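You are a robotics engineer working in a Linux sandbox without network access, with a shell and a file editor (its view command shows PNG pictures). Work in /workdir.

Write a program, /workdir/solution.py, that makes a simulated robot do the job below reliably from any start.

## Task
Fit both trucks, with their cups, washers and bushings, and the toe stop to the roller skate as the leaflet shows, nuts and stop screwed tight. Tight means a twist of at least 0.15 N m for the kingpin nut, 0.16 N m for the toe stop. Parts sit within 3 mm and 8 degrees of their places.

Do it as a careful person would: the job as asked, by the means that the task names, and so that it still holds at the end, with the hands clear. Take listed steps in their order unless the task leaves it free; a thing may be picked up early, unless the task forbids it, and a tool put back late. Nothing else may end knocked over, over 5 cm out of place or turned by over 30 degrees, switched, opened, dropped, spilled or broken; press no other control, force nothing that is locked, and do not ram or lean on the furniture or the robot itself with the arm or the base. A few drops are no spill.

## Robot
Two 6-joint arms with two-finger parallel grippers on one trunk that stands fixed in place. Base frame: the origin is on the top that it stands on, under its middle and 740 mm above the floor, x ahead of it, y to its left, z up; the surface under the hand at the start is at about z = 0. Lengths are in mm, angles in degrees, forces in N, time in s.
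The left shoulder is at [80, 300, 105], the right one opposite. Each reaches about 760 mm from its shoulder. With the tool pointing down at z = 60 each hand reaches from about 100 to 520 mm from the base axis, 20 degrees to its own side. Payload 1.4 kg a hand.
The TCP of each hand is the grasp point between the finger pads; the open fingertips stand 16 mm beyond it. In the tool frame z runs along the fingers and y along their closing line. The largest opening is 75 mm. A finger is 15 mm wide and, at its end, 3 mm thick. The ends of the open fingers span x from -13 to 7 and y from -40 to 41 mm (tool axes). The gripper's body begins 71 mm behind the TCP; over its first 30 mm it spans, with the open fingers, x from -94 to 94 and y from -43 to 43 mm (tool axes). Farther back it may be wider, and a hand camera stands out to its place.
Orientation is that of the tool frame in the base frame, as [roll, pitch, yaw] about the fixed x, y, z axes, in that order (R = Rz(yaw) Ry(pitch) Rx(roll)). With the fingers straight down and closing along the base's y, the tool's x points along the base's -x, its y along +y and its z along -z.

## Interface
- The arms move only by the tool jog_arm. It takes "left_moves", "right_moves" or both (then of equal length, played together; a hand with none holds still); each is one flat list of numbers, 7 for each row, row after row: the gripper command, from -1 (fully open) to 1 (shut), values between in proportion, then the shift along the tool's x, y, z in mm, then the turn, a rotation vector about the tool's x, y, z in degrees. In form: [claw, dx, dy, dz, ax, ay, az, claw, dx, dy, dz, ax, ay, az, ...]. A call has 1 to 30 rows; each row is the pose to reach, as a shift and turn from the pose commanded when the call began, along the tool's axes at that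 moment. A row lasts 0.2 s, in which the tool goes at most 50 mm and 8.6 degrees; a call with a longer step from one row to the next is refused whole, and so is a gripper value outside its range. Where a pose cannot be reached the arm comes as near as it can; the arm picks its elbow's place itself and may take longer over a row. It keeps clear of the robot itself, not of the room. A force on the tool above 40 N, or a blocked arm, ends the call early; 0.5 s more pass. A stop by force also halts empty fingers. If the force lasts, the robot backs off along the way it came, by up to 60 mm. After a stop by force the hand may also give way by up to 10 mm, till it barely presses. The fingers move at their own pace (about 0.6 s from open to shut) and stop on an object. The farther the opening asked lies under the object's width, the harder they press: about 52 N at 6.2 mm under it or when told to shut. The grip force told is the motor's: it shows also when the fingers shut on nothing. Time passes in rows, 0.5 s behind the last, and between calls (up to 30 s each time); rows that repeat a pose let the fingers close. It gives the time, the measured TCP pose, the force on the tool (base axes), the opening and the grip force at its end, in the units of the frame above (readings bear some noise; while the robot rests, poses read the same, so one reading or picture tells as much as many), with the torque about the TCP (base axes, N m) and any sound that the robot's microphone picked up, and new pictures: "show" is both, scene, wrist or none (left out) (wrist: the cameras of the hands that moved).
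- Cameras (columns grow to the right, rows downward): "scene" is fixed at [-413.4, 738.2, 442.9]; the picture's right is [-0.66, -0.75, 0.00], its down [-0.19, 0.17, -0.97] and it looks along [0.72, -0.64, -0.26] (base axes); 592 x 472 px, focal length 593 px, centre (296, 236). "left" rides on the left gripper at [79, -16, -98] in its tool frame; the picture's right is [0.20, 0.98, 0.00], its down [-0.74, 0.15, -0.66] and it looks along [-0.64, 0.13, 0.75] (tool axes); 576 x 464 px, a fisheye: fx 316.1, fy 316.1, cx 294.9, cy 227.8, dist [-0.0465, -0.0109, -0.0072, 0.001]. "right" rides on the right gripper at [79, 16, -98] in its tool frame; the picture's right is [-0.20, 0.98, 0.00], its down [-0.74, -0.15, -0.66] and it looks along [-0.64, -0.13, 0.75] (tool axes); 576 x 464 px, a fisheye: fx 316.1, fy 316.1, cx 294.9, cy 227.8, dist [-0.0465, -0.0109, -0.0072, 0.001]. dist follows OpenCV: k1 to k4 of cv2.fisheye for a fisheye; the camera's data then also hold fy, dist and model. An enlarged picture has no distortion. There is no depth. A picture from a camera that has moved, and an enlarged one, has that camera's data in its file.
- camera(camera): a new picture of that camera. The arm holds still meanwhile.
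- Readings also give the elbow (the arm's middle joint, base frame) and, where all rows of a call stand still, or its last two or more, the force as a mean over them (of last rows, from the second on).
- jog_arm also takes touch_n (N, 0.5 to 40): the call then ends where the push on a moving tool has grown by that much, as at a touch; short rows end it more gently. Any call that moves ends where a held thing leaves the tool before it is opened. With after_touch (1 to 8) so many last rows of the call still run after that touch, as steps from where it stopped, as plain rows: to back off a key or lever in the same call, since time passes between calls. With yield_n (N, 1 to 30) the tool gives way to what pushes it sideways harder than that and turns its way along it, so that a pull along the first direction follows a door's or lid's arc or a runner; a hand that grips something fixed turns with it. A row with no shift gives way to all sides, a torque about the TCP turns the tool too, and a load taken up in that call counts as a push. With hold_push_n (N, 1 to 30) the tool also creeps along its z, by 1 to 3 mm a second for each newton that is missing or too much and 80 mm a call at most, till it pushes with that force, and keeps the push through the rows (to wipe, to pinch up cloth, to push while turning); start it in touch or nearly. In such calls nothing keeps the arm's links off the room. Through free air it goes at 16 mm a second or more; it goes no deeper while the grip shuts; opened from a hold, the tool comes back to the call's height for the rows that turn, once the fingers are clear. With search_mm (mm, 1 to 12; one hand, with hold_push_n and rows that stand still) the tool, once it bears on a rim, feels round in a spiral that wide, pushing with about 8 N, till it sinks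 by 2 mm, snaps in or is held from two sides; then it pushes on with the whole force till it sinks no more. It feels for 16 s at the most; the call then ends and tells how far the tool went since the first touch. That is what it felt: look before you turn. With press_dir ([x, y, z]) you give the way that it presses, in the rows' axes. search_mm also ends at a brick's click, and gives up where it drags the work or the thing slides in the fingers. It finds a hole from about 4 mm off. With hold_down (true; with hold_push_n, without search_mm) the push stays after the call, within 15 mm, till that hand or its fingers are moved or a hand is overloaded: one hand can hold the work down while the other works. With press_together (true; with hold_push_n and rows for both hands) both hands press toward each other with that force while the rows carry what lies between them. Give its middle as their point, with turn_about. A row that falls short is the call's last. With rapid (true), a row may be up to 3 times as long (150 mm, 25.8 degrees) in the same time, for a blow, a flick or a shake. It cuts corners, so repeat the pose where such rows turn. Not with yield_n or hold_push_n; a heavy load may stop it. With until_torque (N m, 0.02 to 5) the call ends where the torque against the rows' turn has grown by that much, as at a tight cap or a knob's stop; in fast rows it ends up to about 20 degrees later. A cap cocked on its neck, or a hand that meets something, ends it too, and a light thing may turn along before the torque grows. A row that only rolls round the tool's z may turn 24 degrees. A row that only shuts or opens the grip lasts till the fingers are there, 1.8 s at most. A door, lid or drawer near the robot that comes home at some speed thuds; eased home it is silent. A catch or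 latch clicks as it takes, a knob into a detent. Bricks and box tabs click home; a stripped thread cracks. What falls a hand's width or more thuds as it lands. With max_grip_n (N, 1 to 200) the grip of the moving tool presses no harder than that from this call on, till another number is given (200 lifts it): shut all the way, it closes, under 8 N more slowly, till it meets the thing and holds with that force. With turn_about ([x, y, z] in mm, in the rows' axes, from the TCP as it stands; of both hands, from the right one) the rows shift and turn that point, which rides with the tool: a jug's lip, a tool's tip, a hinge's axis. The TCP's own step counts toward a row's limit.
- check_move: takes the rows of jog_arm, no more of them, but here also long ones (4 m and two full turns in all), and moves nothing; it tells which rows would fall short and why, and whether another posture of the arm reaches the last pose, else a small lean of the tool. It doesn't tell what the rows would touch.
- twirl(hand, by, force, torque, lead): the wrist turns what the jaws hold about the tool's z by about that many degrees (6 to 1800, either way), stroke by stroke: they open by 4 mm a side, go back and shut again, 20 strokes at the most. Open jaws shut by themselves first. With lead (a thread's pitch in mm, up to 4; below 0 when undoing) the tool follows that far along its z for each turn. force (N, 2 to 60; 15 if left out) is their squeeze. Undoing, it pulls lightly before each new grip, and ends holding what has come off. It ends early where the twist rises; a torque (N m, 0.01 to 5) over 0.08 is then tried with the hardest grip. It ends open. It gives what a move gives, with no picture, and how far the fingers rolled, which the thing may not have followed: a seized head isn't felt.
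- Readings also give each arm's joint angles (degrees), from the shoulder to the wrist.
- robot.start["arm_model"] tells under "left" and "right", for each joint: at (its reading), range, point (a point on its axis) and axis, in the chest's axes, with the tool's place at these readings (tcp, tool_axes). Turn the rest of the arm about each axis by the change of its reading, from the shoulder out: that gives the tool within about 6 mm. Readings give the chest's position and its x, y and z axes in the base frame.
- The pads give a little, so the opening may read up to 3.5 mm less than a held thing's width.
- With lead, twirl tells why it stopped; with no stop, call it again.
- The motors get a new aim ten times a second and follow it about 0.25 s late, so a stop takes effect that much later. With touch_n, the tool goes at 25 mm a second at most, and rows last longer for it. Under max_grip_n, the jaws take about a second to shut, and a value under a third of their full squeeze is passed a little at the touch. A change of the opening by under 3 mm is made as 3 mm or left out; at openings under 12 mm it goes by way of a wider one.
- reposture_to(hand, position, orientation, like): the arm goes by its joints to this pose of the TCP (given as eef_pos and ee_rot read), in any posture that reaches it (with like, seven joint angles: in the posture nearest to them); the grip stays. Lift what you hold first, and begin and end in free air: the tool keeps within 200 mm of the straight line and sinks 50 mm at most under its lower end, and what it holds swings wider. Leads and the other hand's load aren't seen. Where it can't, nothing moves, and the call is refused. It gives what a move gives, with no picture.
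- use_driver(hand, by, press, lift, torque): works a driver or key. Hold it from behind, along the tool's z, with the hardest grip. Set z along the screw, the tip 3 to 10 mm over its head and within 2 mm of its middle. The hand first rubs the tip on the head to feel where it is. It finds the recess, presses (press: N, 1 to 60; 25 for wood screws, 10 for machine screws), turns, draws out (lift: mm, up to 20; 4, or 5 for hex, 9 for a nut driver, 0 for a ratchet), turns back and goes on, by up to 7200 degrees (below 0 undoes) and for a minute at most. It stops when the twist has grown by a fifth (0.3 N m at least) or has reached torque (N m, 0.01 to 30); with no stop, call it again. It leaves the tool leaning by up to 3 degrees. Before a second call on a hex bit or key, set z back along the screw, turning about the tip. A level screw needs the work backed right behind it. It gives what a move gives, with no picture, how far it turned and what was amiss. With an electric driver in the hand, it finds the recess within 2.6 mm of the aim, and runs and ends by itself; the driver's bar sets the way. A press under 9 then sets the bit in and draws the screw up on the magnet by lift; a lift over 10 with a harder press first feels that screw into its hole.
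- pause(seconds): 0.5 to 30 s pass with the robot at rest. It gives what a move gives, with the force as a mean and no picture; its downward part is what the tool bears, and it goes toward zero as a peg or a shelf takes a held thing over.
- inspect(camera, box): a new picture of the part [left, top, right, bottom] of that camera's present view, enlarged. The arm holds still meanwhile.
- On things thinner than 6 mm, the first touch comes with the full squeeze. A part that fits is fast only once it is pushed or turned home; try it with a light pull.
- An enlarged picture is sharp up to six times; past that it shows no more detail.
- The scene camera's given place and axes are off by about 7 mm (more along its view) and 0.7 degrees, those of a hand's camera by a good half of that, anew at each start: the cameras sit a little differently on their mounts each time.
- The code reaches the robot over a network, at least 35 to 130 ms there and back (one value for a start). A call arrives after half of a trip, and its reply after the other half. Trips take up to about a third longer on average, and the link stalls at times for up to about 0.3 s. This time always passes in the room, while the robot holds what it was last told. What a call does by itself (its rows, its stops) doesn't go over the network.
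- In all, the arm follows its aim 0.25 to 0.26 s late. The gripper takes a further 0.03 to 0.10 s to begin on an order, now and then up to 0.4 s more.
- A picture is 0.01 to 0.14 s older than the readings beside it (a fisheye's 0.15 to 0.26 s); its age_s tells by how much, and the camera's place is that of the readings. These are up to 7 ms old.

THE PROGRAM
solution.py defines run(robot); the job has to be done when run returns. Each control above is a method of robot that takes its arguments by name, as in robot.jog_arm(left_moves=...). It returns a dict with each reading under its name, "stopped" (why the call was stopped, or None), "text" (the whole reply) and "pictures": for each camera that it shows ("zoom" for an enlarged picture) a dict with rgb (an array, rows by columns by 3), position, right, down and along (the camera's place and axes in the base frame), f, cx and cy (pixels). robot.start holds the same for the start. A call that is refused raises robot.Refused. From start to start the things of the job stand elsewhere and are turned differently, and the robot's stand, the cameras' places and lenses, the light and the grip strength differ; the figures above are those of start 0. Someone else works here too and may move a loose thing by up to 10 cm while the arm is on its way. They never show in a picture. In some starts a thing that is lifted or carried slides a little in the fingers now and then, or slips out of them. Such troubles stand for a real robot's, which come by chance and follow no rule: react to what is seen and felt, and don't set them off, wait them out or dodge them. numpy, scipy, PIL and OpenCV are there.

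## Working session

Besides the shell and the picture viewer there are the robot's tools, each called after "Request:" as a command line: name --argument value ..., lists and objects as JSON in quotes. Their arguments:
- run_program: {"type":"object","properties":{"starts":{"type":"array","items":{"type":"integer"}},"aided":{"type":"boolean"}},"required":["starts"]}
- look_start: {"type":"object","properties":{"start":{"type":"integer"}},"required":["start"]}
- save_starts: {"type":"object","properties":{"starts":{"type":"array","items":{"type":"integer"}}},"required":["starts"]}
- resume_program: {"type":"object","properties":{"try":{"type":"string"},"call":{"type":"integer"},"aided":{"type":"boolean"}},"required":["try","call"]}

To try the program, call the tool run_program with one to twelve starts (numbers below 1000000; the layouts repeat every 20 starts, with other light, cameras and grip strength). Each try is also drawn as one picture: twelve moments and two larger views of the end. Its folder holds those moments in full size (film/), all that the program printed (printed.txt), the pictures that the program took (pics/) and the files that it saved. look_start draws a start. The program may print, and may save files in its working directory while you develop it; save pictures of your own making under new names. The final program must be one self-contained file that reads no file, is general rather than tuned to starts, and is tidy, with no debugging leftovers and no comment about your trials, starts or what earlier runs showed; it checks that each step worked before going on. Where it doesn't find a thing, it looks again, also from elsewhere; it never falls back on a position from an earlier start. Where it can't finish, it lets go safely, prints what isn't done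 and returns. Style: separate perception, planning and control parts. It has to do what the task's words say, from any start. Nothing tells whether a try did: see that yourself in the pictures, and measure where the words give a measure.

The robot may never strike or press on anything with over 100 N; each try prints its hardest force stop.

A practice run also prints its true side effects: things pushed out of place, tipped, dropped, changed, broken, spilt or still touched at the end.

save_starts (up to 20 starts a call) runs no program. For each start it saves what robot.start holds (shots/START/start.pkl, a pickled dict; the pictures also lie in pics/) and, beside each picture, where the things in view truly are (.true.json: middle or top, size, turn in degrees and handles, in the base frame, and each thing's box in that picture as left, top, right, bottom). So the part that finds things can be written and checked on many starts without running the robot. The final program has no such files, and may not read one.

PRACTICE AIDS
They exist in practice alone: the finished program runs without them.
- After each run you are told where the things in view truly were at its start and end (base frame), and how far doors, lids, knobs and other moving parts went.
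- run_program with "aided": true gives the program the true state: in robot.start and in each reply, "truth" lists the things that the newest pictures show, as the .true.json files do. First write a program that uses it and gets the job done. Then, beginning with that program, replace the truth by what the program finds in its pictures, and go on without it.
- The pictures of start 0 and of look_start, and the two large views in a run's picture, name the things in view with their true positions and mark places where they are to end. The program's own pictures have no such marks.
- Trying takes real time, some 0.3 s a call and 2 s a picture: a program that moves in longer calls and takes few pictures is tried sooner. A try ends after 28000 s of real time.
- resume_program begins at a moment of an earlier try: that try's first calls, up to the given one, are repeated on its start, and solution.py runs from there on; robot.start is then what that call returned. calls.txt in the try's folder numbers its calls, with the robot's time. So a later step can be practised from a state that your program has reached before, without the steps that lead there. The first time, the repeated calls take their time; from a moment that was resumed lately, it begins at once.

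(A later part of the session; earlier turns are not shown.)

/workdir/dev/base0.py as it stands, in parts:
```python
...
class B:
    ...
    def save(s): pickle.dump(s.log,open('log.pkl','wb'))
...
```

Request:
run_program --starts '[412,413,414,415,416,417,418,419,420,430,436,443]'

```text
start 412: the program ran to its end; ended at 1260 s after 737 calls; force stops 0; side effects: none; picture: runs/039_start412/film.png
truly, at the start (base frame, mm): pivot cup middle [245.0, -182.0, 20.0], turned 115.0 degrees; cushion washer middle [273.0, 213.0, 23.0], turned -90.0 degrees; yellow bushing middle [318.0, 256.0, 18.0], turned -166.0 degrees; skate truck middle [427.0, 227.0, 27.0], turned 63.0 degrees; yellow bushing middle [322.0, 130.0, 18.0], turned 35.0 degrees; cushion washer middle [273.0, 268.0, 23.0], turned -90.0 degrees; pivot cup middle [305.0, -224.0, 20.0], turned 18.0 degrees; cushion washer middle [273.0, -277.0, 23.0], turned -90.0 degrees; yellow bushing middle [216.0, -143.0, 10.0], turned 95.0 degrees; skate truck middle [413.0, -277.0, 32.0], turned -90.0 degrees; yellow bushing middle [397.0, -353.0, 18.0], turned 37.0 degrees; cushion washer middle [273.0, -332.0, 23.0], turned -90.0 degrees; kingpin nut middle [274.0, 76.0, 18.0], turned 25.0 degrees; kingpin nut middle [335.0, 201.0, 18.0], turned 8.0 degrees; toe stop middle [266.0, -31.0, 31.0], turned -37.0 degrees; right wheel of the rear truck middle [381.0, 258.0, 39.0], turned to 0.7 degrees (shut 0.0, open 360.0)
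truly, at the end (base frame, mm): pivot cup middle [368.0, 43.0, 211.0], turned 131.0 degrees; cushion washer middle [367.0, 6.0, 208.0], turned -41.0 degrees; skate truck middle [368.0, 20.0, 223.0], turned 88.0 degrees; pivot cup middle [367.0, -97.0, 211.0], turned 40.0 degrees; cushion washer middle [366.0, -61.0, 240.0], turned -126.0 degrees; yellow bushing middle [367.0, -62.0, 232.0], turned -4.0 degrees; skate truck middle [367.0, -74.0, 223.0], turned -91.0 degrees; yellow bushing middle [367.0, -61.0, 215.0], turned -1.0 degrees; cushion washer middle [367.0, -61.0, 208.0], turned -111.0 degrees; kingpin nut middle [367.0, -61.0, 246.0], turned -3.0 degrees; kingpin nut middle [368.0, 7.0, 246.0], turned 78.0 degrees; toe stop middle [367.0, -133.0, 232.0], turned 14.0 degrees; left wheel of the front truck middle [312.0, -84.0, 233.0], turned to -0.1 degrees (shut 0.0, open 360.0); right wheel of the front truck middle [422.0, -86.0, 233.0], turned to -0.1 degrees (shut 0.0, open 360.0); skate leaflet middle [628.0, 259.0, 133.0], turned -91.0 degrees; right wheel of the rear truck middle [313.0, 32.0, 233.0], turned to 1.7 degrees (shut 0.0, open 360.0)
truly, parts that move: right wheel of the rear truck turns from 0 (shut) to 360 (open) degrees: 0.7 at the start, 0.7 to 1.7 on the way, 1.7 at the end; left wheel of the front truck turns from 0 (shut) to 360 (open) degrees: -0 at the start, -0.1 to -0 on the way, -0.1 at the end; left wheel of the rear truck turns from 0 (shut) to 360 (open) degrees: -3.4 at the start, -3.4 to -3.3 on the way, -3.3 at the end; right wheel of the front truck turns from 0 (shut) to 360 (open) degrees: -0.1 at the start, -0.1 to -0.1 on the way, -0.1 at the end
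Fitting the front lower bushing: a bushing was moved.
The rear nut is down and holds a twist of 0.27 N m.
The front nut is down and holds a twist of 0.27 N m.
The toe stop is down and holds a twist of 0.24 N m.
All parts are fitted and tight.

start 413: the program ran to its end; ended at 1376 s after 794 calls; force stops 0; side effects: none; picture: runs/039_start413/film.png
truly, at the start (base frame, mm): pivot cup middle [247.0, 325.0, 7.0], turned 175.0 degrees; cushion washer middle [273.0, 213.0, 23.0], turned -90.0 degrees; yellow bushing middle [248.0, 138.0, 18.0], turned -4.0 degrees; skate truck middle [413.0, 203.0, 32.0], turned 90.0 degrees; yellow bushing middle [321.0, 268.0, 18.0], turned -90.0 degrees; cushion washer middle [273.0, 268.0, 23.0], turned -90.0 degrees; pivot cup middle [230.0, -332.0, 8.0], turned -117.0 degrees; cushion washer middle [273.0, -277.0, 23.0], turned -90.0 degrees; yellow bushing middle [487.0, -346.0, 18.0], turned 21.0 degrees; skate truck middle [413.0, -277.0, 32.0], turned -90.0 degrees; yellow bushing middle [229.0, -134.0, 11.0], turned -98.0 degrees; cushion washer middle [273.0, -332.0, 23.0], turned -90.0 degrees; kingpin nut middle [258.0, -4.0, 18.0], turned 93.0 degrees; kingpin nut middle [294.0, 125.0, 18.0], turned 65.0 degrees; toe stop middle [425.0, -353.0, 31.0], turned -114.0 degrees; left wheel of the front truck middle [358.0, -288.0, 42.0], turned to -0.0 degrees (shut 0.0, open 360.0)
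truly, at the end (base frame, mm): pivot cup middle [368.0, 44.0, 211.0], turned -20.0 degrees; yellow bushing middle [367.0, 8.0, 215.0], turned -70.0 degrees; skate truck middle [368.0, 21.0, 223.0], turned 88.0 degrees; yellow bushing middle [368.0, -61.0, 215.0], turned -69.0 degrees; pivot cup middle [367.0, -97.0, 211.0], turned -158.0 degrees; cushion washer middle [368.0, -61.0, 240.0], turned -124.0 degrees; skate truck middle [367.0, -74.0, 223.0], turned -93.0 degrees; yellow bushing middle [368.0, -60.0, 232.0], turned -11.0 degrees; cushion washer middle [367.0, -60.0, 208.0], turned -108.0 degrees; kingpin nut middle [368.0, -61.0, 246.0], turned 74.0 degrees; kingpin nut middle [368.0, 7.0, 246.0], turned 17.0 degrees; toe stop middle [367.0, -133.0, 232.0], turned -112.0 degrees; left wheel of the front truck middle [312.0, -82.0, 233.0], turned to -1.2 degrees (shut 0.0, open 360.0); right wheel of the front truck middle [422.0, -88.0, 233.0], turned to -1.2 degrees (shut 0.0, open 360.0); skate leaflet middle [619.0, 254.0, 133.0], turned -87.0 degrees; right wheel of the rear truck middle [313.0, 34.0, 233.0], turned to 0.2 degrees (shut 0.0, open 360.0)
truly, parts that move: left wheel of the front truck turns from 0 (shut) to 360 (open) degrees: -0 at the start, -1.2 to -0 on the way, -1.2 at the end; right wheel of the front truck turns from 0 (shut) to 360 (open) degrees: -0 at the start, -1.2 to -0 on the way, -1.2 at the end; right wheel of the rear truck turns from 0 (shut) to 360 (open) degrees: -0 at the start, -0.1 to 1.9 on the way, 0.2 at the end; left wheel of the rear truck turns from 0 (shut) to 360 (open) degrees: -0 at the start, -0.1 to 1.9 on the way, 0.2 at the end
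Fitting the front lower bushing: a bushing was moved.
Fitting the front lower bushing: a bushing was moved.
The rear nut is down and holds a twist of 0.35 N m.
Fitting the front nut: a nut was moved.
The front nut is down and holds a twist of 0.45 N m.
The toe stop is down and holds a twist of 0.49 N m.
All parts are fitted and tight.

start 414: the program ran to its end; ended at 1365 s after 821 calls; force stops 0; side effects: none; picture: runs/039_start414/film.png
truly, at the start (base frame, mm): cushion washer middle [273.0, 163.0, 23.0], turned -90.0 degrees; yellow bushing middle [280.0, -55.0, 18.0], turned 29.0 degrees; skate truck middle [442.0, 205.0, 26.0], turned 88.0 degrees; yellow bushing middle [338.0, 265.0, 10.0], turned 166.0 degrees; cushion washer middle [273.0, 218.0, 23.0], turned -90.0 degrees; pivot cup middle [284.0, -119.0, 20.0], turned -22.0 degrees; cushion washer middle [273.0, -327.0, 23.0], turned -90.0 degrees; yellow bushing middle [384.0, -411.0, 18.0], turned 114.0 degrees; skate truck middle [451.0, -337.0, 26.0], turned -10.0 degrees; yellow bushing middle [218.0, -301.0, 10.0], turned 78.0 degrees; cushion washer middle [273.0, -382.0, 23.0], turned -90.0 degrees; kingpin nut middle [224.0, -189.0, 10.0], turned 89.0 degrees; kingpin nut middle [268.0, 98.0, 18.0], turned -90.0 degrees; toe stop middle [273.0, -257.0, 35.0], turned -90.0 degrees; right wheel of the front truck middle [466.0, -284.0, 39.0], turned to -7.4 degrees (shut 0.0, open 360.0); right wheel of the rear truck middle [387.0, 212.0, 39.0], turned to -8.3 degrees (shut 0.0, open 360.0)
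truly, at the end (base frame, mm): pivot cup middle [368.0, -7.0, 211.0], turned -134.0 degrees; cushion washer middle [367.0, -111.0, 240.0], turned -49.0 degrees; yellow bushing middle [367.0, -111.0, 215.0], turned 61.0 degrees; skate truck middle [368.0, -30.0, 223.0], turned 86.0 degrees; yellow bushing middle [368.0, -43.0, 232.0], turned 62.0 degrees; cushion washer middle [368.0, -43.0, 240.0], turned -49.0 degrees; pivot cup middle [367.0, -147.0, 211.0], turned -2.0 degrees; cushion washer middle [368.0, -111.0, 208.0], turned -124.0 degrees; yellow bushing middle [368.0, -43.0, 215.0], turned -136.0 degrees; skate truck middle [367.0, -124.0, 223.0], turned -94.0 degrees; cushion washer middle [367.0, -43.0, 208.0], turned -95.0 degrees; kingpin nut middle [367.0, -111.0, 246.0], turned -139.0 degrees; kingpin nut middle [368.0, -43.0, 246.0], turned -18.0 degrees; toe stop middle [367.0, -183.0, 232.0], turned -96.0 degrees; left wheel of the front truck middle [312.0, -131.0, 233.0], turned to -23.5 degrees (shut 0.0, open 360.0); right wheel of the front truck middle [421.0, -138.0, 233.0], turned to -11.6 degrees (shut 0.0, open 360.0)
truly, parts that move: right wheel of the front truck turns from 0 (shut) to 360 (open) degrees: -7.4 at the start, -11.7 to -1 on the way, -11.6 at the end; right wheel of the rear truck turns from 0 (shut) to 360 (open) degrees: -8.3 at the start, -12.8 to -3.2 on the way, -12.8 at the end; left wheel of the front truck turns from 0 (shut) to 360 (open) degrees: -7.4 at the start, -23.5 to -1 on the way, -23.5 at the end; left wheel of the rear truck turns from 0 (shut) to 360 (open) degrees: -8.3 at the start, -46.4 to -3 on the way, -46.4 at the end
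The rear nut is down and holds a twist of 0.58 N m.
Fitting the front nut: the right arm was stopped: out of reach.
Fitting the front nut: the right arm was stopped: out of reach.
The front nut is down and holds a twist of 0.33 N m.
The toe stop is down and holds a twist of 0.57 N m.
All parts are fitted and tight.

start 415: the program ran to its end; ended at 1481 s after 821 calls; force stops 0; side effects: none; picture: runs/039_start415/film.png
truly, at the start (base frame, mm): cushion washer middle [223.0, 213.0, 23.0], turned -90.0 degrees; yellow bushing middle [170.0, 305.0, 10.0], turned 69.0 degrees; skate truck middle [403.0, 283.0, 26.0], turned -108.0 degrees; yellow bushing middle [268.0, 135.0, 18.0], turned -12.0 degrees; cushion washer middle [223.0, 268.0, 23.0], turned -90.0 degrees; pivot cup middle [295.0, -289.0, 20.0], turned 53.0 degrees; cushion washer middle [223.0, -277.0, 23.0], turned -90.0 degrees; yellow bushing middle [266.0, -174.0, 18.0], turned 147.0 degrees; skate truck middle [366.0, -341.0, 26.0], turned -87.0 degrees; yellow bushing middle [265.0, -218.0, 18.0], turned -44.0 degrees; cushion washer middle [223.0, -332.0, 23.0], turned -90.0 degrees; kingpin nut middle [199.0, -27.0, 18.0], turned 89.0 degrees; toe stop middle [124.0, -198.0, 19.0], turned -170.0 degrees; left wheel of the rear truck middle [349.0, 296.0, 39.0], turned to -10.7 degrees (shut 0.0, open 360.0); right wheel of the front truck middle [421.0, -344.0, 39.0], turned to -1.0 degrees (shut 0.0, open 360.0); right wheel of the rear truck middle [453.0, 261.0, 39.0], turned to -10.7 degrees (shut 0.0, open 360.0)
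truly, at the end (base frame, mm): pivot cup middle [318.0, 43.0, 211.0], turned 150.0 degrees; yellow bushing middle [318.0, -61.0, 232.0], turned 108.0 degrees; skate truck middle [318.0, 21.0, 223.0], turned 89.0 degrees; pivot cup middle [317.0, -97.0, 211.0], turned 125.0 degrees; cushion washer middle [319.0, -61.0, 240.0], turned -26.0 degrees; yellow bushing middle [317.0, -61.0, 215.0], turned 121.0 degrees; skate truck middle [317.0, -74.0, 223.0], turned -93.0 degrees; yellow bushing middle [318.0, 7.0, 232.0], turned -164.0 degrees; kingpin nut middle [318.0, -61.0, 246.0], turned 124.0 degrees; kingpin nut middle [318.0, 7.0, 246.0], turned 131.0 degrees; toe stop middle [318.0, -133.0, 232.0], turned 21.0 degrees; right wheel of the front truck middle [372.0, -87.0, 233.0], turned to -17.7 degrees (shut 0.0, open 360.0); skate leaflet middle [573.0, 240.0, 133.0], turned -89.0 degrees; left wheel of the front truck middle [262.0, -82.0, 233.0], turned to -1.7 degrees (shut 0.0, open 360.0); right wheel of the rear truck middle [263.0, 33.0, 233.0], turned to -11.8 degrees (shut 0.0, open 360.0); left wheel of the rear truck middle [373.0, 30.0, 233.0], turned to -11.6 degrees (shut 0.0, open 360.0)
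truly, parts that move: left wheel of the rear truck turns from 0 (shut) to 360 (open) degrees: -10.7 at the start, -11.8 to -10.7 on the way, -11.6 at the end; right wheel of the front truck turns from 0 (shut) to 360 (open) degrees: -1 at the start, -17.7 to 0.1 on the way, -17.7 at the end; right wheel of the rear truck turns from 0 (shut) to 360 (open) degrees: -10.7 at the start, -11.8 to -10.7 on the way, -11.8 at the end; left wheel of the front truck turns from 0 (shut) to 360 (open) degrees: -1 at the start, -1.7 to 0.1 on the way, -1.7 at the end
The rear nut is down and holds a twist of 0.35 N m.
The front nut is down and holds a twist of 0.27 N m.
Fitting the toe stop: the right arm was stopped: out of reach.
Fitting the toe stop: the right arm was stopped: out of reach.
Fitting the toe stop: a toe stop lies otherwise than it seemed.
The toe stop is down and holds a twist of 0.75 N m.
All parts are fitted and tight.

start 416: the program ran to its end; ended at 1263 s after 739 calls; force stops 0; side effects: none; picture: runs/039_start416/film.png
truly, at the start (base frame, mm): cushion washer middle [223.0, 263.0, 23.0], turned -90.0 degrees; yellow bushing middle [204.0, 30.0, 18.0], turned -26.0 degrees; skate truck middle [402.0, 307.0, 26.0], turned -143.0 degrees; yellow bushing middle [275.0, 300.0, 18.0], turned 11.0 degrees; cushion washer middle [223.0, 318.0, 23.0], turned -90.0 degrees; pivot cup middle [270.0, -191.0, 20.0], turned -39.0 degrees; cushion washer middle [223.0, -227.0, 23.0], turned -90.0 degrees; yellow bushing middle [387.0, -323.0, 11.0], turned 114.0 degrees; skate truck middle [491.0, -267.0, 14.0], turned 180.0 degrees; yellow bushing middle [281.0, -137.0, 18.0], turned -14.0 degrees; cushion washer middle [223.0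, -282.0, 23.0], turned -90.0 degrees; kingpin nut middle [266.0, 191.0, 18.0], turned -42.0 degrees; toe stop middle [210.0, -102.0, 31.0], turned 114.0 degrees; right wheel of the rear truck middle [431.0, 259.0, 39.0], turned to -7.9 degrees (shut 0.0, open 360.0); left wheel of the rear truck middle [365.0, 347.0, 39.0], turned to -7.9 degrees (shut 0.0, open 360.0); right wheel of the front truck middle [485.0, -322.0, 27.0], turned to -10.8 degrees (shut 0.0, open 360.0)
truly, at the end (base frame, mm): pivot cup middle [318.0, 92.0, 211.0], turned -13.0 degrees; cushion washer middle [318.0, 57.0, 208.0], turned 179.0 degrees; yellow bushing middle [318.0, -11.0, 232.0], turned -55.0 degrees; skate truck middle [318.0, 69.0, 223.0], turned 88.0 degrees; yellow bushing middle [318.0, 57.0, 215.0], turned -104.0 degrees; pivot cup middle [317.0, -47.0, 211.0], turned -94.0 degrees; cushion washer middle [318.0, -10.0, 208.0], turned -2.0 degrees; yellow bushing middle [317.0, -12.0, 215.0], turned -111.0 degrees; skate truck middle [317.0, -24.0, 223.0], turned -93.0 degrees; yellow bushing middle [318.0, 57.0, 232.0], turned -46.0 degrees; cushion washer middle [317.0, -11.0, 240.0], turned 3.0 degrees; kingpin nut middle [318.0, -11.0, 246.0], turned 165.0 degrees; toe stop middle [317.0, -83.0, 232.0], turned 175.0 degrees; skate leaflet middle [577.0, 299.0, 133.0], turned -87.0 degrees; right wheel of the rear truck middle [264.0, 82.0, 233.0], turned to -4.1 degrees (shut 0.0, open 360.0); left wheel of the rear truck middle [373.0, 78.0, 233.0], turned to -8.8 degrees (shut 0.0, open 360.0)
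truly, parts that move: right wheel of the rear truck turns from 0 (shut) to 360 (open) degrees: -7.9 at the start, -8.3 to -4 on the way, -4.1 at the end; left wheel of the rear truck turns from 0 (shut) to 360 (open) degrees: -7.9 at the start, -9.3 to -7.9 on the way, -8.8 at the end; right wheel of the front truck turns from 0 (shut) to 360 (open) degrees: -10.8 at the start, -20.1 to -10.8 on the way, -20.1 at the end; left wheel of the front truck turns from 0 (shut) to 360 (open) degrees: -107.4 at the start, -114.3 to -107.4 on the way, -110.8 at the end
The rear nut is down and holds a twist of 0.62 N m.
The front nut is down and holds a twist of 0.66 N m.
The toe stop is down and holds a twist of 0.62 N m.
All parts are fitted and tight.

start 417: the program ran to its end; ended at 1505 s after 882 calls; force stops 0; side effects: none; picture: runs/039_start417/film.png
truly, at the start (base frame, mm): pivot cup middle [253.0, 368.0, 7.0], turned -4.0 degrees; cushion washer middle [223.0, 263.0, 23.0], turned -90.0 degrees; yellow bushing middle [209.0, 207.0, 18.0], turned -93.0 degrees; skate truck middle [374.0, 365.0, 21.0], turned -137.0 degrees; yellow bushing middle [203.0, 99.0, 18.0], turned 99.0 degrees; cushion washer middle [223.0, 318.0, 23.0], turned -90.0 degrees; pivot cup middle [257.0, 204.0, 20.0], turned 176.0 degrees; cushion washer middle [223.0, -227.0, 23.0], turned -90.0 degrees; yellow bushing middle [373.0, -328.0, 10.0], turned 0.0 degrees; skate truck middle [363.0, -227.0, 32.0], turned -90.0 degrees; yellow bushing middle [309.0, -289.0, 18.0], turned -43.0 degrees; cushion washer middle [223.0, -282.0, 23.0], turned -90.0 degrees; kingpin nut middle [225.0, 22.0, 18.0], turned -121.0 degrees; kingpin nut middle [178.0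, -14.0, 11.0], turned 45.0 degrees; toe stop middle [125.0, -155.0, 19.0], turned -8.0 degrees; right wheel of the rear truck middle [408.0, 324.0, 40.0], turned to -20.0 degrees (shut 0.0, open 360.0)
truly, at the end (base frame, mm): pivot cup middle [317.0, -47.0, 211.0], turned -65.0 degrees; cushion washer middle [318.0, 56.0, 208.0], turned -63.0 degrees; yellow bushing middle [319.0, -11.0, 215.0], turned 161.0 degrees; skate truck middle [318.0, 69.0, 223.0], turned 89.0 degrees; yellow bushing middle [318.0, 56.0, 215.0], turned 40.0 degrees; pivot cup middle [318.0, 92.0, 211.0], turned -106.0 degrees; cushion washer middle [317.0, -12.0, 208.0], turned -127.0 degrees; yellow bushing middle [319.0, -11.0, 232.0], turned -154.0 degrees; skate truck middle [317.0, -24.0, 223.0], turned -91.0 degrees; kingpin nut middle [318.0, 57.0, 246.0], turned -136.0 degrees; kingpin nut middle [318.0, -11.0, 246.0], turned -53.0 degrees; toe stop middle [318.0, -83.0, 232.0], turned 17.0 degrees; skate leaflet middle [576.0, 271.0, 133.0], turned -88.0 degrees; left wheel of the rear truck middle [373.0, 79.0, 233.0], turned to -3.5 degrees (shut 0.0, open 360.0); right wheel of the rear truck middle [263.0, 81.0, 233.0], turned to -7.9 degrees (shut 0.0, open 360.0); right wheel of the front truck middle [372.0, -36.0, 233.0], turned to -0.2 degrees (shut 0.0, open 360.0)
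truly, parts that move: right wheel of the rear truck turns from 0 (shut) to 360 (open) degrees: -20 at the start, -20.9 to -7.8 on the way, -7.9 at the end; right wheel of the front truck turns from 0 (shut) to 360 (open) degrees: -0 at the start, -0.3 to -0 on the way, -0.2 at the end; left wheel of the front truck turns from 0 (shut) to 360 (open) degrees: -0 at the start, -0.3 to -0 on the way, -0.2 at the end; left wheel of the rear truck turns from 0 (shut) to 360 (open) degrees: -0.3 at the start, -5.3 to -0.3 on the way, -3.5 at the end
Fitting the front lower bushing: the right arm was stopped: stopped in row 4 (right hand): the held thing left the tool; the commanded pose is now the measured one.
Fitting the rear upper bushing: a bushing was moved.
The rear nut is down and holds a twist of 0.26 N m.
The front nut is down and holds a twist of 0.28 N m.
Fitting the toe stop: the right arm was stopped: out of reach.
Fitting the toe stop: the right arm was stopped: stopped in row 3 (right hand): the held thing left the tool; the commanded pose is now the measured one.
Fitting the toe stop: a toe stop lies otherwise than it seemed.
The toe stop is down and holds a twist of 0.45 N m.
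All parts are fitted and tight.

start 418: the program ran to its end; ended at 1583 s after 882 calls; force stops 0; side effects: none; picture: runs/039_start418/film.png
truly, at the start (base frame, mm): pivot cup middle [167.0, -113.0, 7.0], turned 91.0 degrees; cushion washer middle [223.0, 163.0, 23.0], turned -90.0 degrees; yellow bushing middle [271.0, 81.0, 18.0], turned 124.0 degrees; skate truck middle [377.0, 243.0, 22.0], turned -1.0 degrees; yellow bushing middle [270.0, 199.0, 18.0], turned -134.0 degrees; pivot cup middle [228.0, -85.0, 20.0], turned -175.0 degrees; cushion washer middle [223.0, -327.0, 23.0], turned -90.0 degrees; yellow bushing middle [178.0, -341.0, 11.0], turned 155.0 degrees; skate truck middle [414.0, -438.0, 21.0], turned 139.0 degrees; yellow bushing middle [366.0, -338.0, 20.0], turned -70.0 degrees; cushion washer middle [223.0, -382.0, 23.0], turned -90.0 degrees; kingpin nut middle [212.0, -193.0, 18.0], turned 68.0 degrees; kingpin nut middle [196.0, 74.0, 18.0], turned 19.0 degrees; toe stop middle [276.0, -331.0, 31.0], turned 44.0 degrees; right wheel of the rear truck middle [387.0, 299.0, 28.0], turned to -4.3 degrees (shut 0.0, open 360.0); left wheel of the rear truck middle [382.0, 190.0, 40.0], turned to -25.5 degrees (shut 0.0, open 360.0)
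truly, at the end (base frame, mm): pivot cup middle [316.0, -147.0, 211.0], turned -95.0 degrees; cushion washer middle [319.0, -42.0, 240.0], turned -174.0 degrees; skate truck middle [319.0, -30.0, 223.0], turned 89.0 degrees; yellow bushing middle [318.0, -42.0, 232.0], turned 129.0 degrees; cushion washer middle [317.0, -110.0, 240.0], turned -146.0 degrees; pivot cup middle [319.0, -7.0, 211.0], turned 107.0 degrees; cushion washer middle [317.0, -110.0, 208.0], turned -103.0 degrees; yellow bushing middle [318.0, -110.0, 232.0], turned -163.0 degrees; skate truck middle [317.0, -124.0, 223.0], turned -93.0 degrees; yellow bushing middle [317.0, -111.0, 215.0], turned -131.0 degrees; kingpin nut middle [318.0, -43.0, 246.0], turned 177.0 degrees; kingpin nut middle [317.0, -111.0, 246.0], turned -21.0 degrees; toe stop middle [317.0, -183.0, 232.0], turned 45.0 degrees; right wheel of the front truck middle [371.0, -137.0, 233.0], turned to -12.6 degrees (shut 0.0, open 360.0); left wheel of the front truck middle [261.0, -132.0, 233.0], turned to -20.1 degrees (shut 0.0, open 360.0); roller skate middle [317.0, -84.0, 132.0], turned -90.0 degrees
truly, parts that move: right wheel of the rear truck turns from 0 (shut) to 360 (open) degrees: -4.3 at the start, -7.4 to -4.2 on the way, -6.5 at the end; left wheel of the rear truck turns from 0 (shut) to 360 (open) degrees: -25.5 at the start, -28.8 to -25.5 on the way, -27.6 at the end; left wheel of the front truck turns from 0 (shut) to 360 (open) degrees: -29.6 at the start, -29.6 to -16.9 on the way, -20.1 at the end; right wheel of the front truck turns from 0 (shut) to 360 (open) degrees: -11.6 at the start, -12.6 to -10.8 on the way, -12.6 at the end
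Fitting the front truck: a truck lies otherwise than it seemed.
Fitting the front upper bushing: a bushing lay where it can't be gripped.
Fitting the front upper bushing: what seemed a bushing is a nut.
The rear nut is down and holds a twist of 0.25 N m.
The front nut is down and holds a twist of 0.44 N m.
The toe stop is down and holds a twist of 0.66 N m.
All parts are fitted and tight.

start 419: the program ran to its end; ended at 1443 s after 817 calls; force stops 0; side effects: none; picture: runs/039_start419/film.png
truly, at the start (base frame, mm): pivot cup middle [155.0, 132.0, 20.0], turned -141.0 degrees; cushion washer middle [173.0, 213.0, 23.0], turned -90.0 degrees; yellow bushing middle [224.0, 112.0, 18.0], turned 66.0 degrees; skate truck middle [264.0, 347.0, 27.0], turned 27.0 degrees; yellow bushing middle [234.0, 266.0, 18.0], turned 3.0 degrees; cushion washer middle [173.0, 268.0, 23.0], turned -90.0 degrees; pivot cup middle [161.0, -15.0, 20.0], turned -150.0 degrees; cushion washer middle [173.0, -277.0, 23.0], turned -90.0 degrees; yellow bushing middle [177.0, -93.0, 18.0], turned 107.0 degrees; skate truck middle [392.0, -305.0, 22.0], turned -88.0 degrees; yellow bushing middle [149.0, -235.0, 18.0], turned -166.0 degrees; cushion washer middle [173.0, -332.0, 23.0], turned -90.0 degrees; kingpin nut middle [168.0, 88.0, 18.0], turned -90.0 degrees; kingpin nut middle [225.0, 158.0, 18.0], turned -96.0 degrees; toe stop middle [275.0, -283.0, 31.0], turned 113.0 degrees; left wheel of the front truck middle [339.0, -312.0, 40.0], turned to -26.5 degrees (shut 0.0, open 360.0)
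truly, at the end (base frame, mm): pivot cup middle [267.0, -97.0, 211.0], turned -138.0 degrees; cushion washer middle [268.0, 7.0, 208.0], turned -174.0 degrees; yellow bushing middle [268.0, 8.0, 232.0], turned 100.0 degrees; skate truck middle [268.0, 19.0, 223.0], turned 89.0 degrees; yellow bushing middle [268.0, -61.0, 215.0], turned -100.0 degrees; cushion washer middle [268.0, -60.0, 208.0], turned -129.0 degrees; pivot cup middle [268.0, 43.0, 211.0], turned -139.0 degrees; yellow bushing middle [269.0, 7.0, 215.0], turned 160.0 degrees; skate truck middle [267.0, -74.0, 223.0], turned -92.0 degrees; yellow bushing middle [269.0, -61.0, 232.0], turned -162.0 degrees; cushion washer middle [268.0, -60.0, 240.0], turned -69.0 degrees; kingpin nut middle [268.0, -61.0, 246.0], turned -145.0 degrees; kingpin nut middle [268.0, 7.0, 246.0], turned -38.0 degrees; toe stop middle [268.0, -133.0, 232.0], turned 118.0 degrees; skate leaflet middle [523.0, 260.0, 133.0], turned -92.0 degrees; right wheel of the front truck middle [322.0, -86.0, 233.0], turned to -5.3 degrees (shut 0.0, open 360.0)
truly, parts that move: left wheel of the front truck turns from 0 (shut) to 360 (open) degrees: -26.5 at the start, -28.8 to -26.2 on the way, -28.7 at the end; left wheel of the rear truck turns from 0 (shut) to 360 (open) degrees: 18 at the start, 18 to 134.1 on the way, 109.1 at the end; right wheel of the rear truck turns from 0 (shut) to 360 (open) degrees: 83.7 at the start, 65.5 to 83.7 on the way, 65.9 at the end; right wheel of the front truck turns from 0 (shut) to 360 (open) degrees: -6.2 at the start, -6.2 to -3.8 on the way, -5.3 at the end
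Fitting the front cup: a cup was moved.
Fitting the rear truck: a truck lies otherwise than it seemed.
Fitting the front upper washer: the right arm was stopped: out of reach.
Fitting the front upper washer: the right arm was stopped: out of reach.
Fitting the front upper washer: the right arm was stopped: out of reach.
The rear nut is down and holds a twist of 0.32 N m.
The front nut is down and holds a twist of 0.27 N m.
The toe stop is down and holds a twist of 0.41 N m.
All parts are fitted and tight.

start 420: the program ran to its end; ended at 1385 s after 819 calls; force stops 0; side effects: none; picture: runs/039_start420/film.png
truly, at the start (base frame, mm): pivot cup middle [199.0, -3.0, 20.0], turned 143.0 degrees; cushion washer middle [223.0, 263.0, 23.0], turned -90.0 degrees; skate truck middle [394.0, 330.0, 26.0], turned -112.0 degrees; yellow bushing middle [227.0, 88.0, 18.0], turned 8.0 degrees; cushion washer middle [223.0, 318.0, 23.0], turned -90.0 degrees; pivot cup middle [263.0, -193.0, 20.0], turned 8.0 degrees; cushion washer middle [223.0, -227.0, 23.0], turned -90.0 degrees; yellow bushing middle [177.0, -79.0, 11.0], turned -91.0 degrees; skate truck middle [400.0, -317.0, 21.0], turned 60.0 degrees; yellow bushing middle [289.0, -229.0, 18.0], turned -14.0 degrees; cushion washer middle [223.0, -282.0, 23.0], turned -90.0 degrees; kingpin nut middle [219.0, 221.0, 18.0], turned 142.0 degrees; kingpin nut middle [179.0, 272.0, 11.0], turned -116.0 degrees; toe stop middle [183.0, -171.0, 19.0], turned -94.0 degrees; right wheel of the rear truck middle [443.0, 304.0, 39.0], turned to -8.9 degrees (shut 0.0, open 360.0); right wheel of the front truck middle [354.0, -289.0, 40.0], turned to -16.0 degrees (shut 0.0, open 360.0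)
truly, at the end (base frame, mm): pivot cup middle [319.0, 93.0, 211.0], turned 71.0 degrees; skate truck middle [318.0, 69.0, 223.0], turned 87.0 degrees; cushion washer middle [318.0, 56.0, 208.0], turned 160.0 degrees; pivot cup middle [317.0, -47.0, 211.0], turned -49.0 degrees; cushion washer middle [318.0, -11.0, 208.0], turned -131.0 degrees; skate truck middle [318.0, -24.0, 223.0], turned -93.0 degrees; yellow bushing middle [318.0, -11.0, 215.0], turned -52.0 degrees; kingpin nut middle [318.0, 57.0, 246.0], turned 53.0 degrees; kingpin nut middle [318.0, -11.0, 246.0], turned -20.0 degrees; toe stop middle [318.0, -83.0, 232.0], turned -2.0 degrees; skate leaflet middle [565.0, 288.0, 133.0], turned -89.0 degrees; right wheel of the rear truck middle [264.0, 83.0, 233.0], turned to 4.6 degrees (shut 0.0, open 360.0); left wheel of the rear truck middle [374.0, 77.0, 233.0], turned to -6.8 degrees (shut 0.0, open 360.0); right wheel of the front truck middle [373.0, -38.0, 233.0], turned to -19.8 degrees (shut 0.0, open 360.0); roller skate middle [318.0, 15.0, 132.0], turned -90.0 degrees; left wheel of the front truck middle [263.0, -32.0, 233.0], turned to -58.8 degrees (shut 0.0, open 360.0)
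truly, parts that move: right wheel of the rear truck turns from 0 (shut) to 360 (open) degrees: -8.9 at the start, -8.9 to 4.6 on the way, 4.6 at the end; right wheel of the front truck turns from 0 (shut) to 360 (open) degrees: -16 at the start, -19.8 to -9.8 on the way, -19.8 at the end; left wheel of the front truck turns from 0 (shut) to 360 (open) degrees: -38.6 at the start, -58.8 to -38.6 on the way, -58.8 at the end; left wheel of the rear truck turns from 0 (shut) to 360 (open) degrees: -8.9 at the start, -8.9 to -6.8 on the way, -6.8 at the end
The rear nut is down and holds a twist of 0.24 N m.
Fitting the front nut: a nut lies otherwise than it seemed.
The front nut is down and holds a twist of 0.30 N m.
The toe stop is down and holds a twist of 0.58 N m.
All parts are fitted and tight.

start 430: the program ran to its end; ended at 1216 s after 737 calls; force stops 0; side effects: none; picture: runs/039_start430/film.png
truly, at the start (base frame, mm): pivot cup middle [267.0, -102.0, 20.0], turned -13.0 degrees; cushion washer middle [273.0, 163.0, 23.0], turned -90.0 degrees; yellow bushing middle [333.0, 94.0, 18.0], turned -118.0 degrees; skate truck middle [498.0, 171.0, 25.0], turned -174.0 degrees; yellow bushing middle [321.0, 218.0, 18.0], turned -90.0 degrees; cushion washer middle [273.0, 218.0, 23.0], turned -90.0 degrees; cushion washer middle [273.0, -327.0, 23.0], turned -90.0 degrees; yellow bushing middle [389.0, -305.0, 18.0], turned 51.0 degrees; skate truck middle [458.0, -384.0, 22.0], turned -20.0 degrees; yellow bushing middle [388.0, -410.0, 18.0], turned 17.0 degrees; cushion washer middle [273.0, -382.0, 23.0], turned -90.0 degrees; kingpin nut middle [321.0, 155.0, 18.0], turned 178.0 degrees; kingpin nut middle [225.0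, 50.0, 10.0], turned -88.0 degrees; toe stop middle [325.0, -271.0, 31.0], turned -114.0 degrees; right wheel of the front truck middle [482.0, -336.0, 40.0], turned to -19.9 degrees (shut 0.0, open 360.0); left wheel of the rear truck middle [496.0, 226.0, 39.0], turned to -6.6 degrees (shut 0.0, open 360.0)
truly, at the end (base frame, mm): pivot cup middle [367.0, -147.0, 211.0], turned -11.0 degrees; skate truck middle [369.0, -30.0, 223.0], turned 88.0 degrees; yellow bushing middle [367.0, -111.0, 232.0], turned -75.0 degrees; cushion washer middle [367.0, -112.0, 240.0], turned 179.0 degrees; pivot cup middle [369.0, -7.0, 211.0], turned -65.0 degrees; cushion washer middle [368.0, -111.0, 208.0], turned -123.0 degrees; yellow bushing middle [367.0, -112.0, 215.0], turned 102.0 degrees; skate truck middle [367.0, -124.0, 223.0], turned -91.0 degrees; yellow bushing middle [368.0, -43.0, 215.0], turned 139.0 degrees; kingpin nut middle [368.0, -43.0, 246.0], turned -151.0 degrees; kingpin nut middle [368.0, -111.0, 246.0], turned -142.0 degrees; toe stop middle [367.0, -183.0, 232.0], turned -115.0 degrees; left wheel of the front truck middle [311.0, -134.0, 233.0], turned to -4.9 degrees (shut 0.0, open 360.0); right wheel of the front truck middle [421.0, -136.0, 233.0], turned to -21.9 degrees (shut 0.0, open 360.0); roller skate middle [368.0, -84.0, 132.0], turned -90.0 degrees; skate kit board middle [368.0, -82.0, 21.0], turned -90.0 degrees
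truly, parts that move: right wheel of the front truck turns from 0 (shut) to 360 (open) degrees: -19.9 at the start, -21.9 to -19.9 on the way, -21.9 at the end; left wheel of the rear truck turns from 0 (shut) to 360 (open) degrees: -6.6 at the start, -6.6 to 0.5 on the way, 0.4 at the end; left wheel of the front truck turns from 0 (shut) to 360 (open) degrees: -1.8 at the start, -4.9 to -1.8 on the way, -4.9 at the end; right wheel of the rear truck turns from 0 (shut) to 360 (open) degrees: -7.5 at the start, -19.8 to -7.5 on the way, -15 at the end
Fitting the rear lower washer: the right arm was stopped: stopped in row 3 (right hand): the held thing left the tool; the commanded pose is now the measured one.
The rear nut is down and holds a twist of 0.24 N m.
The front nut is down and holds a twist of 0.39 N m.
The toe stop is down and holds a twist of 0.60 N m.
All parts are fitted and tight.

start 436: the program ran to its end; ended at 1266 s after 748 calls; force stops 0; side effects: none; picture: runs/039_start436/film.png
truly, at the start (base frame, mm): pivot cup middle [179.0, 102.0, 8.0], turned 35.0 degrees; cushion washer middle [223.0, 263.0, 23.0], turned -90.0 degrees; yellow bushing middle [204.0, 30.0, 18.0], turned -26.0 degrees; skate truck middle [402.0, 307.0, 26.0], turned -143.0 degrees; yellow bushing middle [275.0, 300.0, 18.0], turned 11.0 degrees; cushion washer middle [223.0, 318.0, 23.0], turned -90.0 degrees; pivot cup middle [270.0, -191.0, 20.0], turned -39.0 degrees; cushion washer middle [223.0, -227.0, 23.0], turned -90.0 degrees; yellow bushing middle [387.0, -323.0, 11.0], turned 114.0 degrees; skate truck middle [491.0, -267.0, 14.0], turned 180.0 degrees; yellow bushing middle [281.0, -137.0, 18.0], turned -14.0 degrees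; cushion washer middle [223.0, -282.0, 23.0], turned -90.0 degrees; kingpin nut middle [266.0, 191.0, 18.0], turned -42.0 degrees; toe stop middle [210.0, -102.0, 31.0], turned 114.0 degrees; right wheel of the rear truck middle [431.0, 259.0, 39.0], turned to -7.9 degrees (shut 0.0, open 360.0); left wheel of the rear truck middle [365.0, 347.0, 39.0], turned to -7.9 degrees (shut 0.0, open 360.0)
truly, at the end (base frame, mm): pivot cup middle [318.0, 93.0, 211.0], turned -56.0 degrees; cushion washer middle [317.0, 57.0, 208.0], turned 179.0 degrees; yellow bushing middle [318.0, 58.0, 232.0], turned -53.0 degrees; skate truck middle [318.0, 70.0, 223.0], turned 89.0 degrees; yellow bushing middle [317.0, 57.0, 215.0], turned 37.0 degrees; cushion washer middle [317.0, 57.0, 240.0], turned 157.0 degrees; pivot cup middle [318.0, -47.0, 211.0], turned -94.0 degrees; cushion washer middle [317.0, -11.0, 208.0], turned -9.0 degrees; yellow bushing middle [318.0, -11.0, 215.0], turned -109.0 degrees; skate truck middle [318.0, -24.0, 223.0], turned -92.0 degrees; yellow bushing middle [318.0, -11.0, 232.0], turned -79.0 degrees; cushion washer middle [318.0, -10.0, 240.0], turned -108.0 degrees; kingpin nut middle [318.0, 57.0, 246.0], turned 28.0 degrees; kingpin nut middle [318.0, -11.0, 246.0], turned 166.0 degrees; toe stop middle [318.0, -83.0, 232.0], turned -178.0 degrees; skate leaflet middle [577.0, 299.0, 133.0], turned -87.0 degrees
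truly, parts that move: right wheel of the rear truck turns from 0 (shut) to 360 (open) degrees: -7.9 at the start, -9.6 to -4.2 on the way, -5.7 at the end; left wheel of the rear truck turns from 0 (shut) to 360 (open) degrees: -7.9 at the start, -11.2 to -7.9 on the way, -11.2 at the end; right wheel of the front truck turns from 0 (shut) to 360 (open) degrees: -10.8 at the start, -11.2 to -10.6 on the way, -11.2 at the end; left wheel of the front truck turns from 0 (shut) to 360 (open) degrees: -107.4 at the start, -108.2 to -107.4 on the way, -108.2 at the end
Fitting the front truck: a truck lies otherwise than it seemed.
Fitting the front upper bushing: a bushing was moved.
Fitting the front upper bushing: a bushing was moved.
The rear nut is down and holds a twist of 0.35 N m.
The front nut is down and holds a twist of 0.52 N m.
The toe stop is down and holds a twist of 0.43 N m.
All parts are fitted and tight.

start 443: the program ran to its end; ended at 1388 s after 823 calls; force stops 0; side effects: none; picture: runs/039_start443/film.png
truly, at the start (base frame, mm): pivot cup middle [283.0, -53.0, 20.0], turned 12.0 degrees; cushion washer middle [273.0, 213.0, 23.0], turned -90.0 degrees; yellow bushing middle [275.0, 110.0, 18.0], turned 107.0 degrees; skate truck middle [376.0, 365.0, 14.0], turned -70.0 degrees; yellow bushing middle [216.0, 23.0, 10.0], turned -100.0 degrees; cushion washer middle [273.0, 268.0, 23.0], turned -90.0 degrees; pivot cup middle [250.0, -18.0, 20.0], turned -122.0 degrees; cushion washer middle [273.0, -277.0, 23.0], turned -90.0 degrees; yellow bushing middle [336.0, -189.0, 18.0], turned -132.0 degrees; skate truck middle [489.0, -280.0, 22.0], turned 30.0 degrees; yellow bushing middle [436.0, -349.0,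 18.0], turned -179.0 degrees; cushion washer middle [273.0, -332.0, 23.0], turned -90.0 degrees; kingpin nut middle [229.0, -125.0, 11.0], turned -113.0 degrees; kingpin nut middle [324.0, 105.0, 18.0], turned 150.0 degrees; toe stop middle [380.0, -297.0, 31.0], turned 76.0 degrees; left wheel of the rear truck middle [326.0, 341.0, 27.0], turned to -117.2 degrees (shut 0.0, open 360.0)
truly, at the end (base frame, mm): pivot cup middle [367.0, -96.0, 211.0], turned -4.0 degrees; skate truck middle [368.0, 20.0, 223.0], turned 89.0 degrees; cushion washer middle [368.0, -60.0, 240.0], turned -77.0 degrees; pivot cup middle [368.0, 43.0, 211.0], turned -114.0 degrees; cushion washer middle [368.0, 7.0, 208.0], turned -109.0 degrees; yellow bushing middle [368.0, -61.0, 215.0], turned -150.0 degrees; skate truck middle [368.0, -73.0, 223.0], turned -92.0 degrees; yellow bushing middle [368.0, 8.0, 215.0], turned -170.0 degrees; cushion washer middle [368.0, -60.0, 208.0], turned -101.0 degrees; kingpin nut middle [368.0, -61.0, 246.0], turned 120.0 degrees; kingpin nut middle [368.0, 7.0, 246.0], turned 176.0 degrees; toe stop middle [368.0, -133.0, 232.0], turned 115.0 degrees; left wheel of the front truck middle [312.0, -82.0, 233.0], turned to -25.1 degrees (shut 0.0, open 360.0); right wheel of the front truck middle [422.0, -86.0, 233.0], turned to -2.3 degrees (shut 0.0, open 360.0); skate leaflet middle [624.0, 254.0, 133.0], turned -90.0 degrees; right wheel of the rear truck middle [314.0, 32.0, 233.0], turned to -34.1 degrees (shut 0.0, open 360.0)
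truly, parts that move: left wheel of the rear truck turns from 0 (shut) to 360 (open) degrees: -117.2 at the start, -117.7 to -117.2 on the way, -117.7 at the end; right wheel of the front truck turns from 0 (shut) to 360 (open) degrees: 2.3 at the start, -2.3 to 3.4 on the way, -2.3 at the end; left wheel of the front truck turns from 0 (shut) to 360 (open) degrees: 3.7 at the start, -25.1 to 3.7 on the way, -25.1 at the end; right wheel of the rear truck turns from 0 (shut) to 360 (open) degrees: -34 at the start, -34.3 to -33.9 on the way, -34.1 at the end
Fitting the rear lower bushing: a bushing was moved.
The rear nut is down and holds a twist of 0.48 N m.
The front nut is down and holds a twist of 0.33 N m.
The toe stop is down and holds a twist of 0.42 N m.
All parts are fitted and tight.
```

```bash
cd /workdir && cmp solution.py runs/039_start443/solution.py && cmp solution.py runs/038_start400/solution.py && echo same
python3 - <<'E'
import glob
from PIL import Image, ImageDraw
for run in ('038','039'):
    ds=sorted(glob.glob(f'runs/{run}_start*'))
    W,H=440,400
    M=Image.new('RGB',(W*4,H*3))
    for i,d in enumerate(ds):
        f=sorted(glob.glob(d+'/film/*.png'))[-1]
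        im=Image.open(f).convert('RGB')
        w,h=im.size
        im=im.crop((int(w*.12),int(h*.15),int(w*.92),int(h*1.0))).resize((W,H),Image.LANCZOS)
        ImageDraw.Draw(im).text((4,4),d[-3:],fill='yellow')
        M.paste(im,((i%4)*W,(i//4)*H))
    M.save(f'pics/ends_{run}.png')
E
grep -c "held thing left" runs/03[89]_start*/printed.txt | grep -v ":0"
grep -h "twist" runs/03[89]_start*/printed.txt | grep -o "0\.[0-9]*" | sort -n | sed -n '1p;$p'
tail -qn1 runs/03[89]_start*/printed.txt | sort | uniq -c
```

```text
same
runs/038_start406/printed.txt:1
runs/038_start409/printed.txt:1
runs/039_start417/printed.txt:2
runs/039_start430/printed.txt:1
0.24
0.75
     24 All parts are fitted and tight.
```

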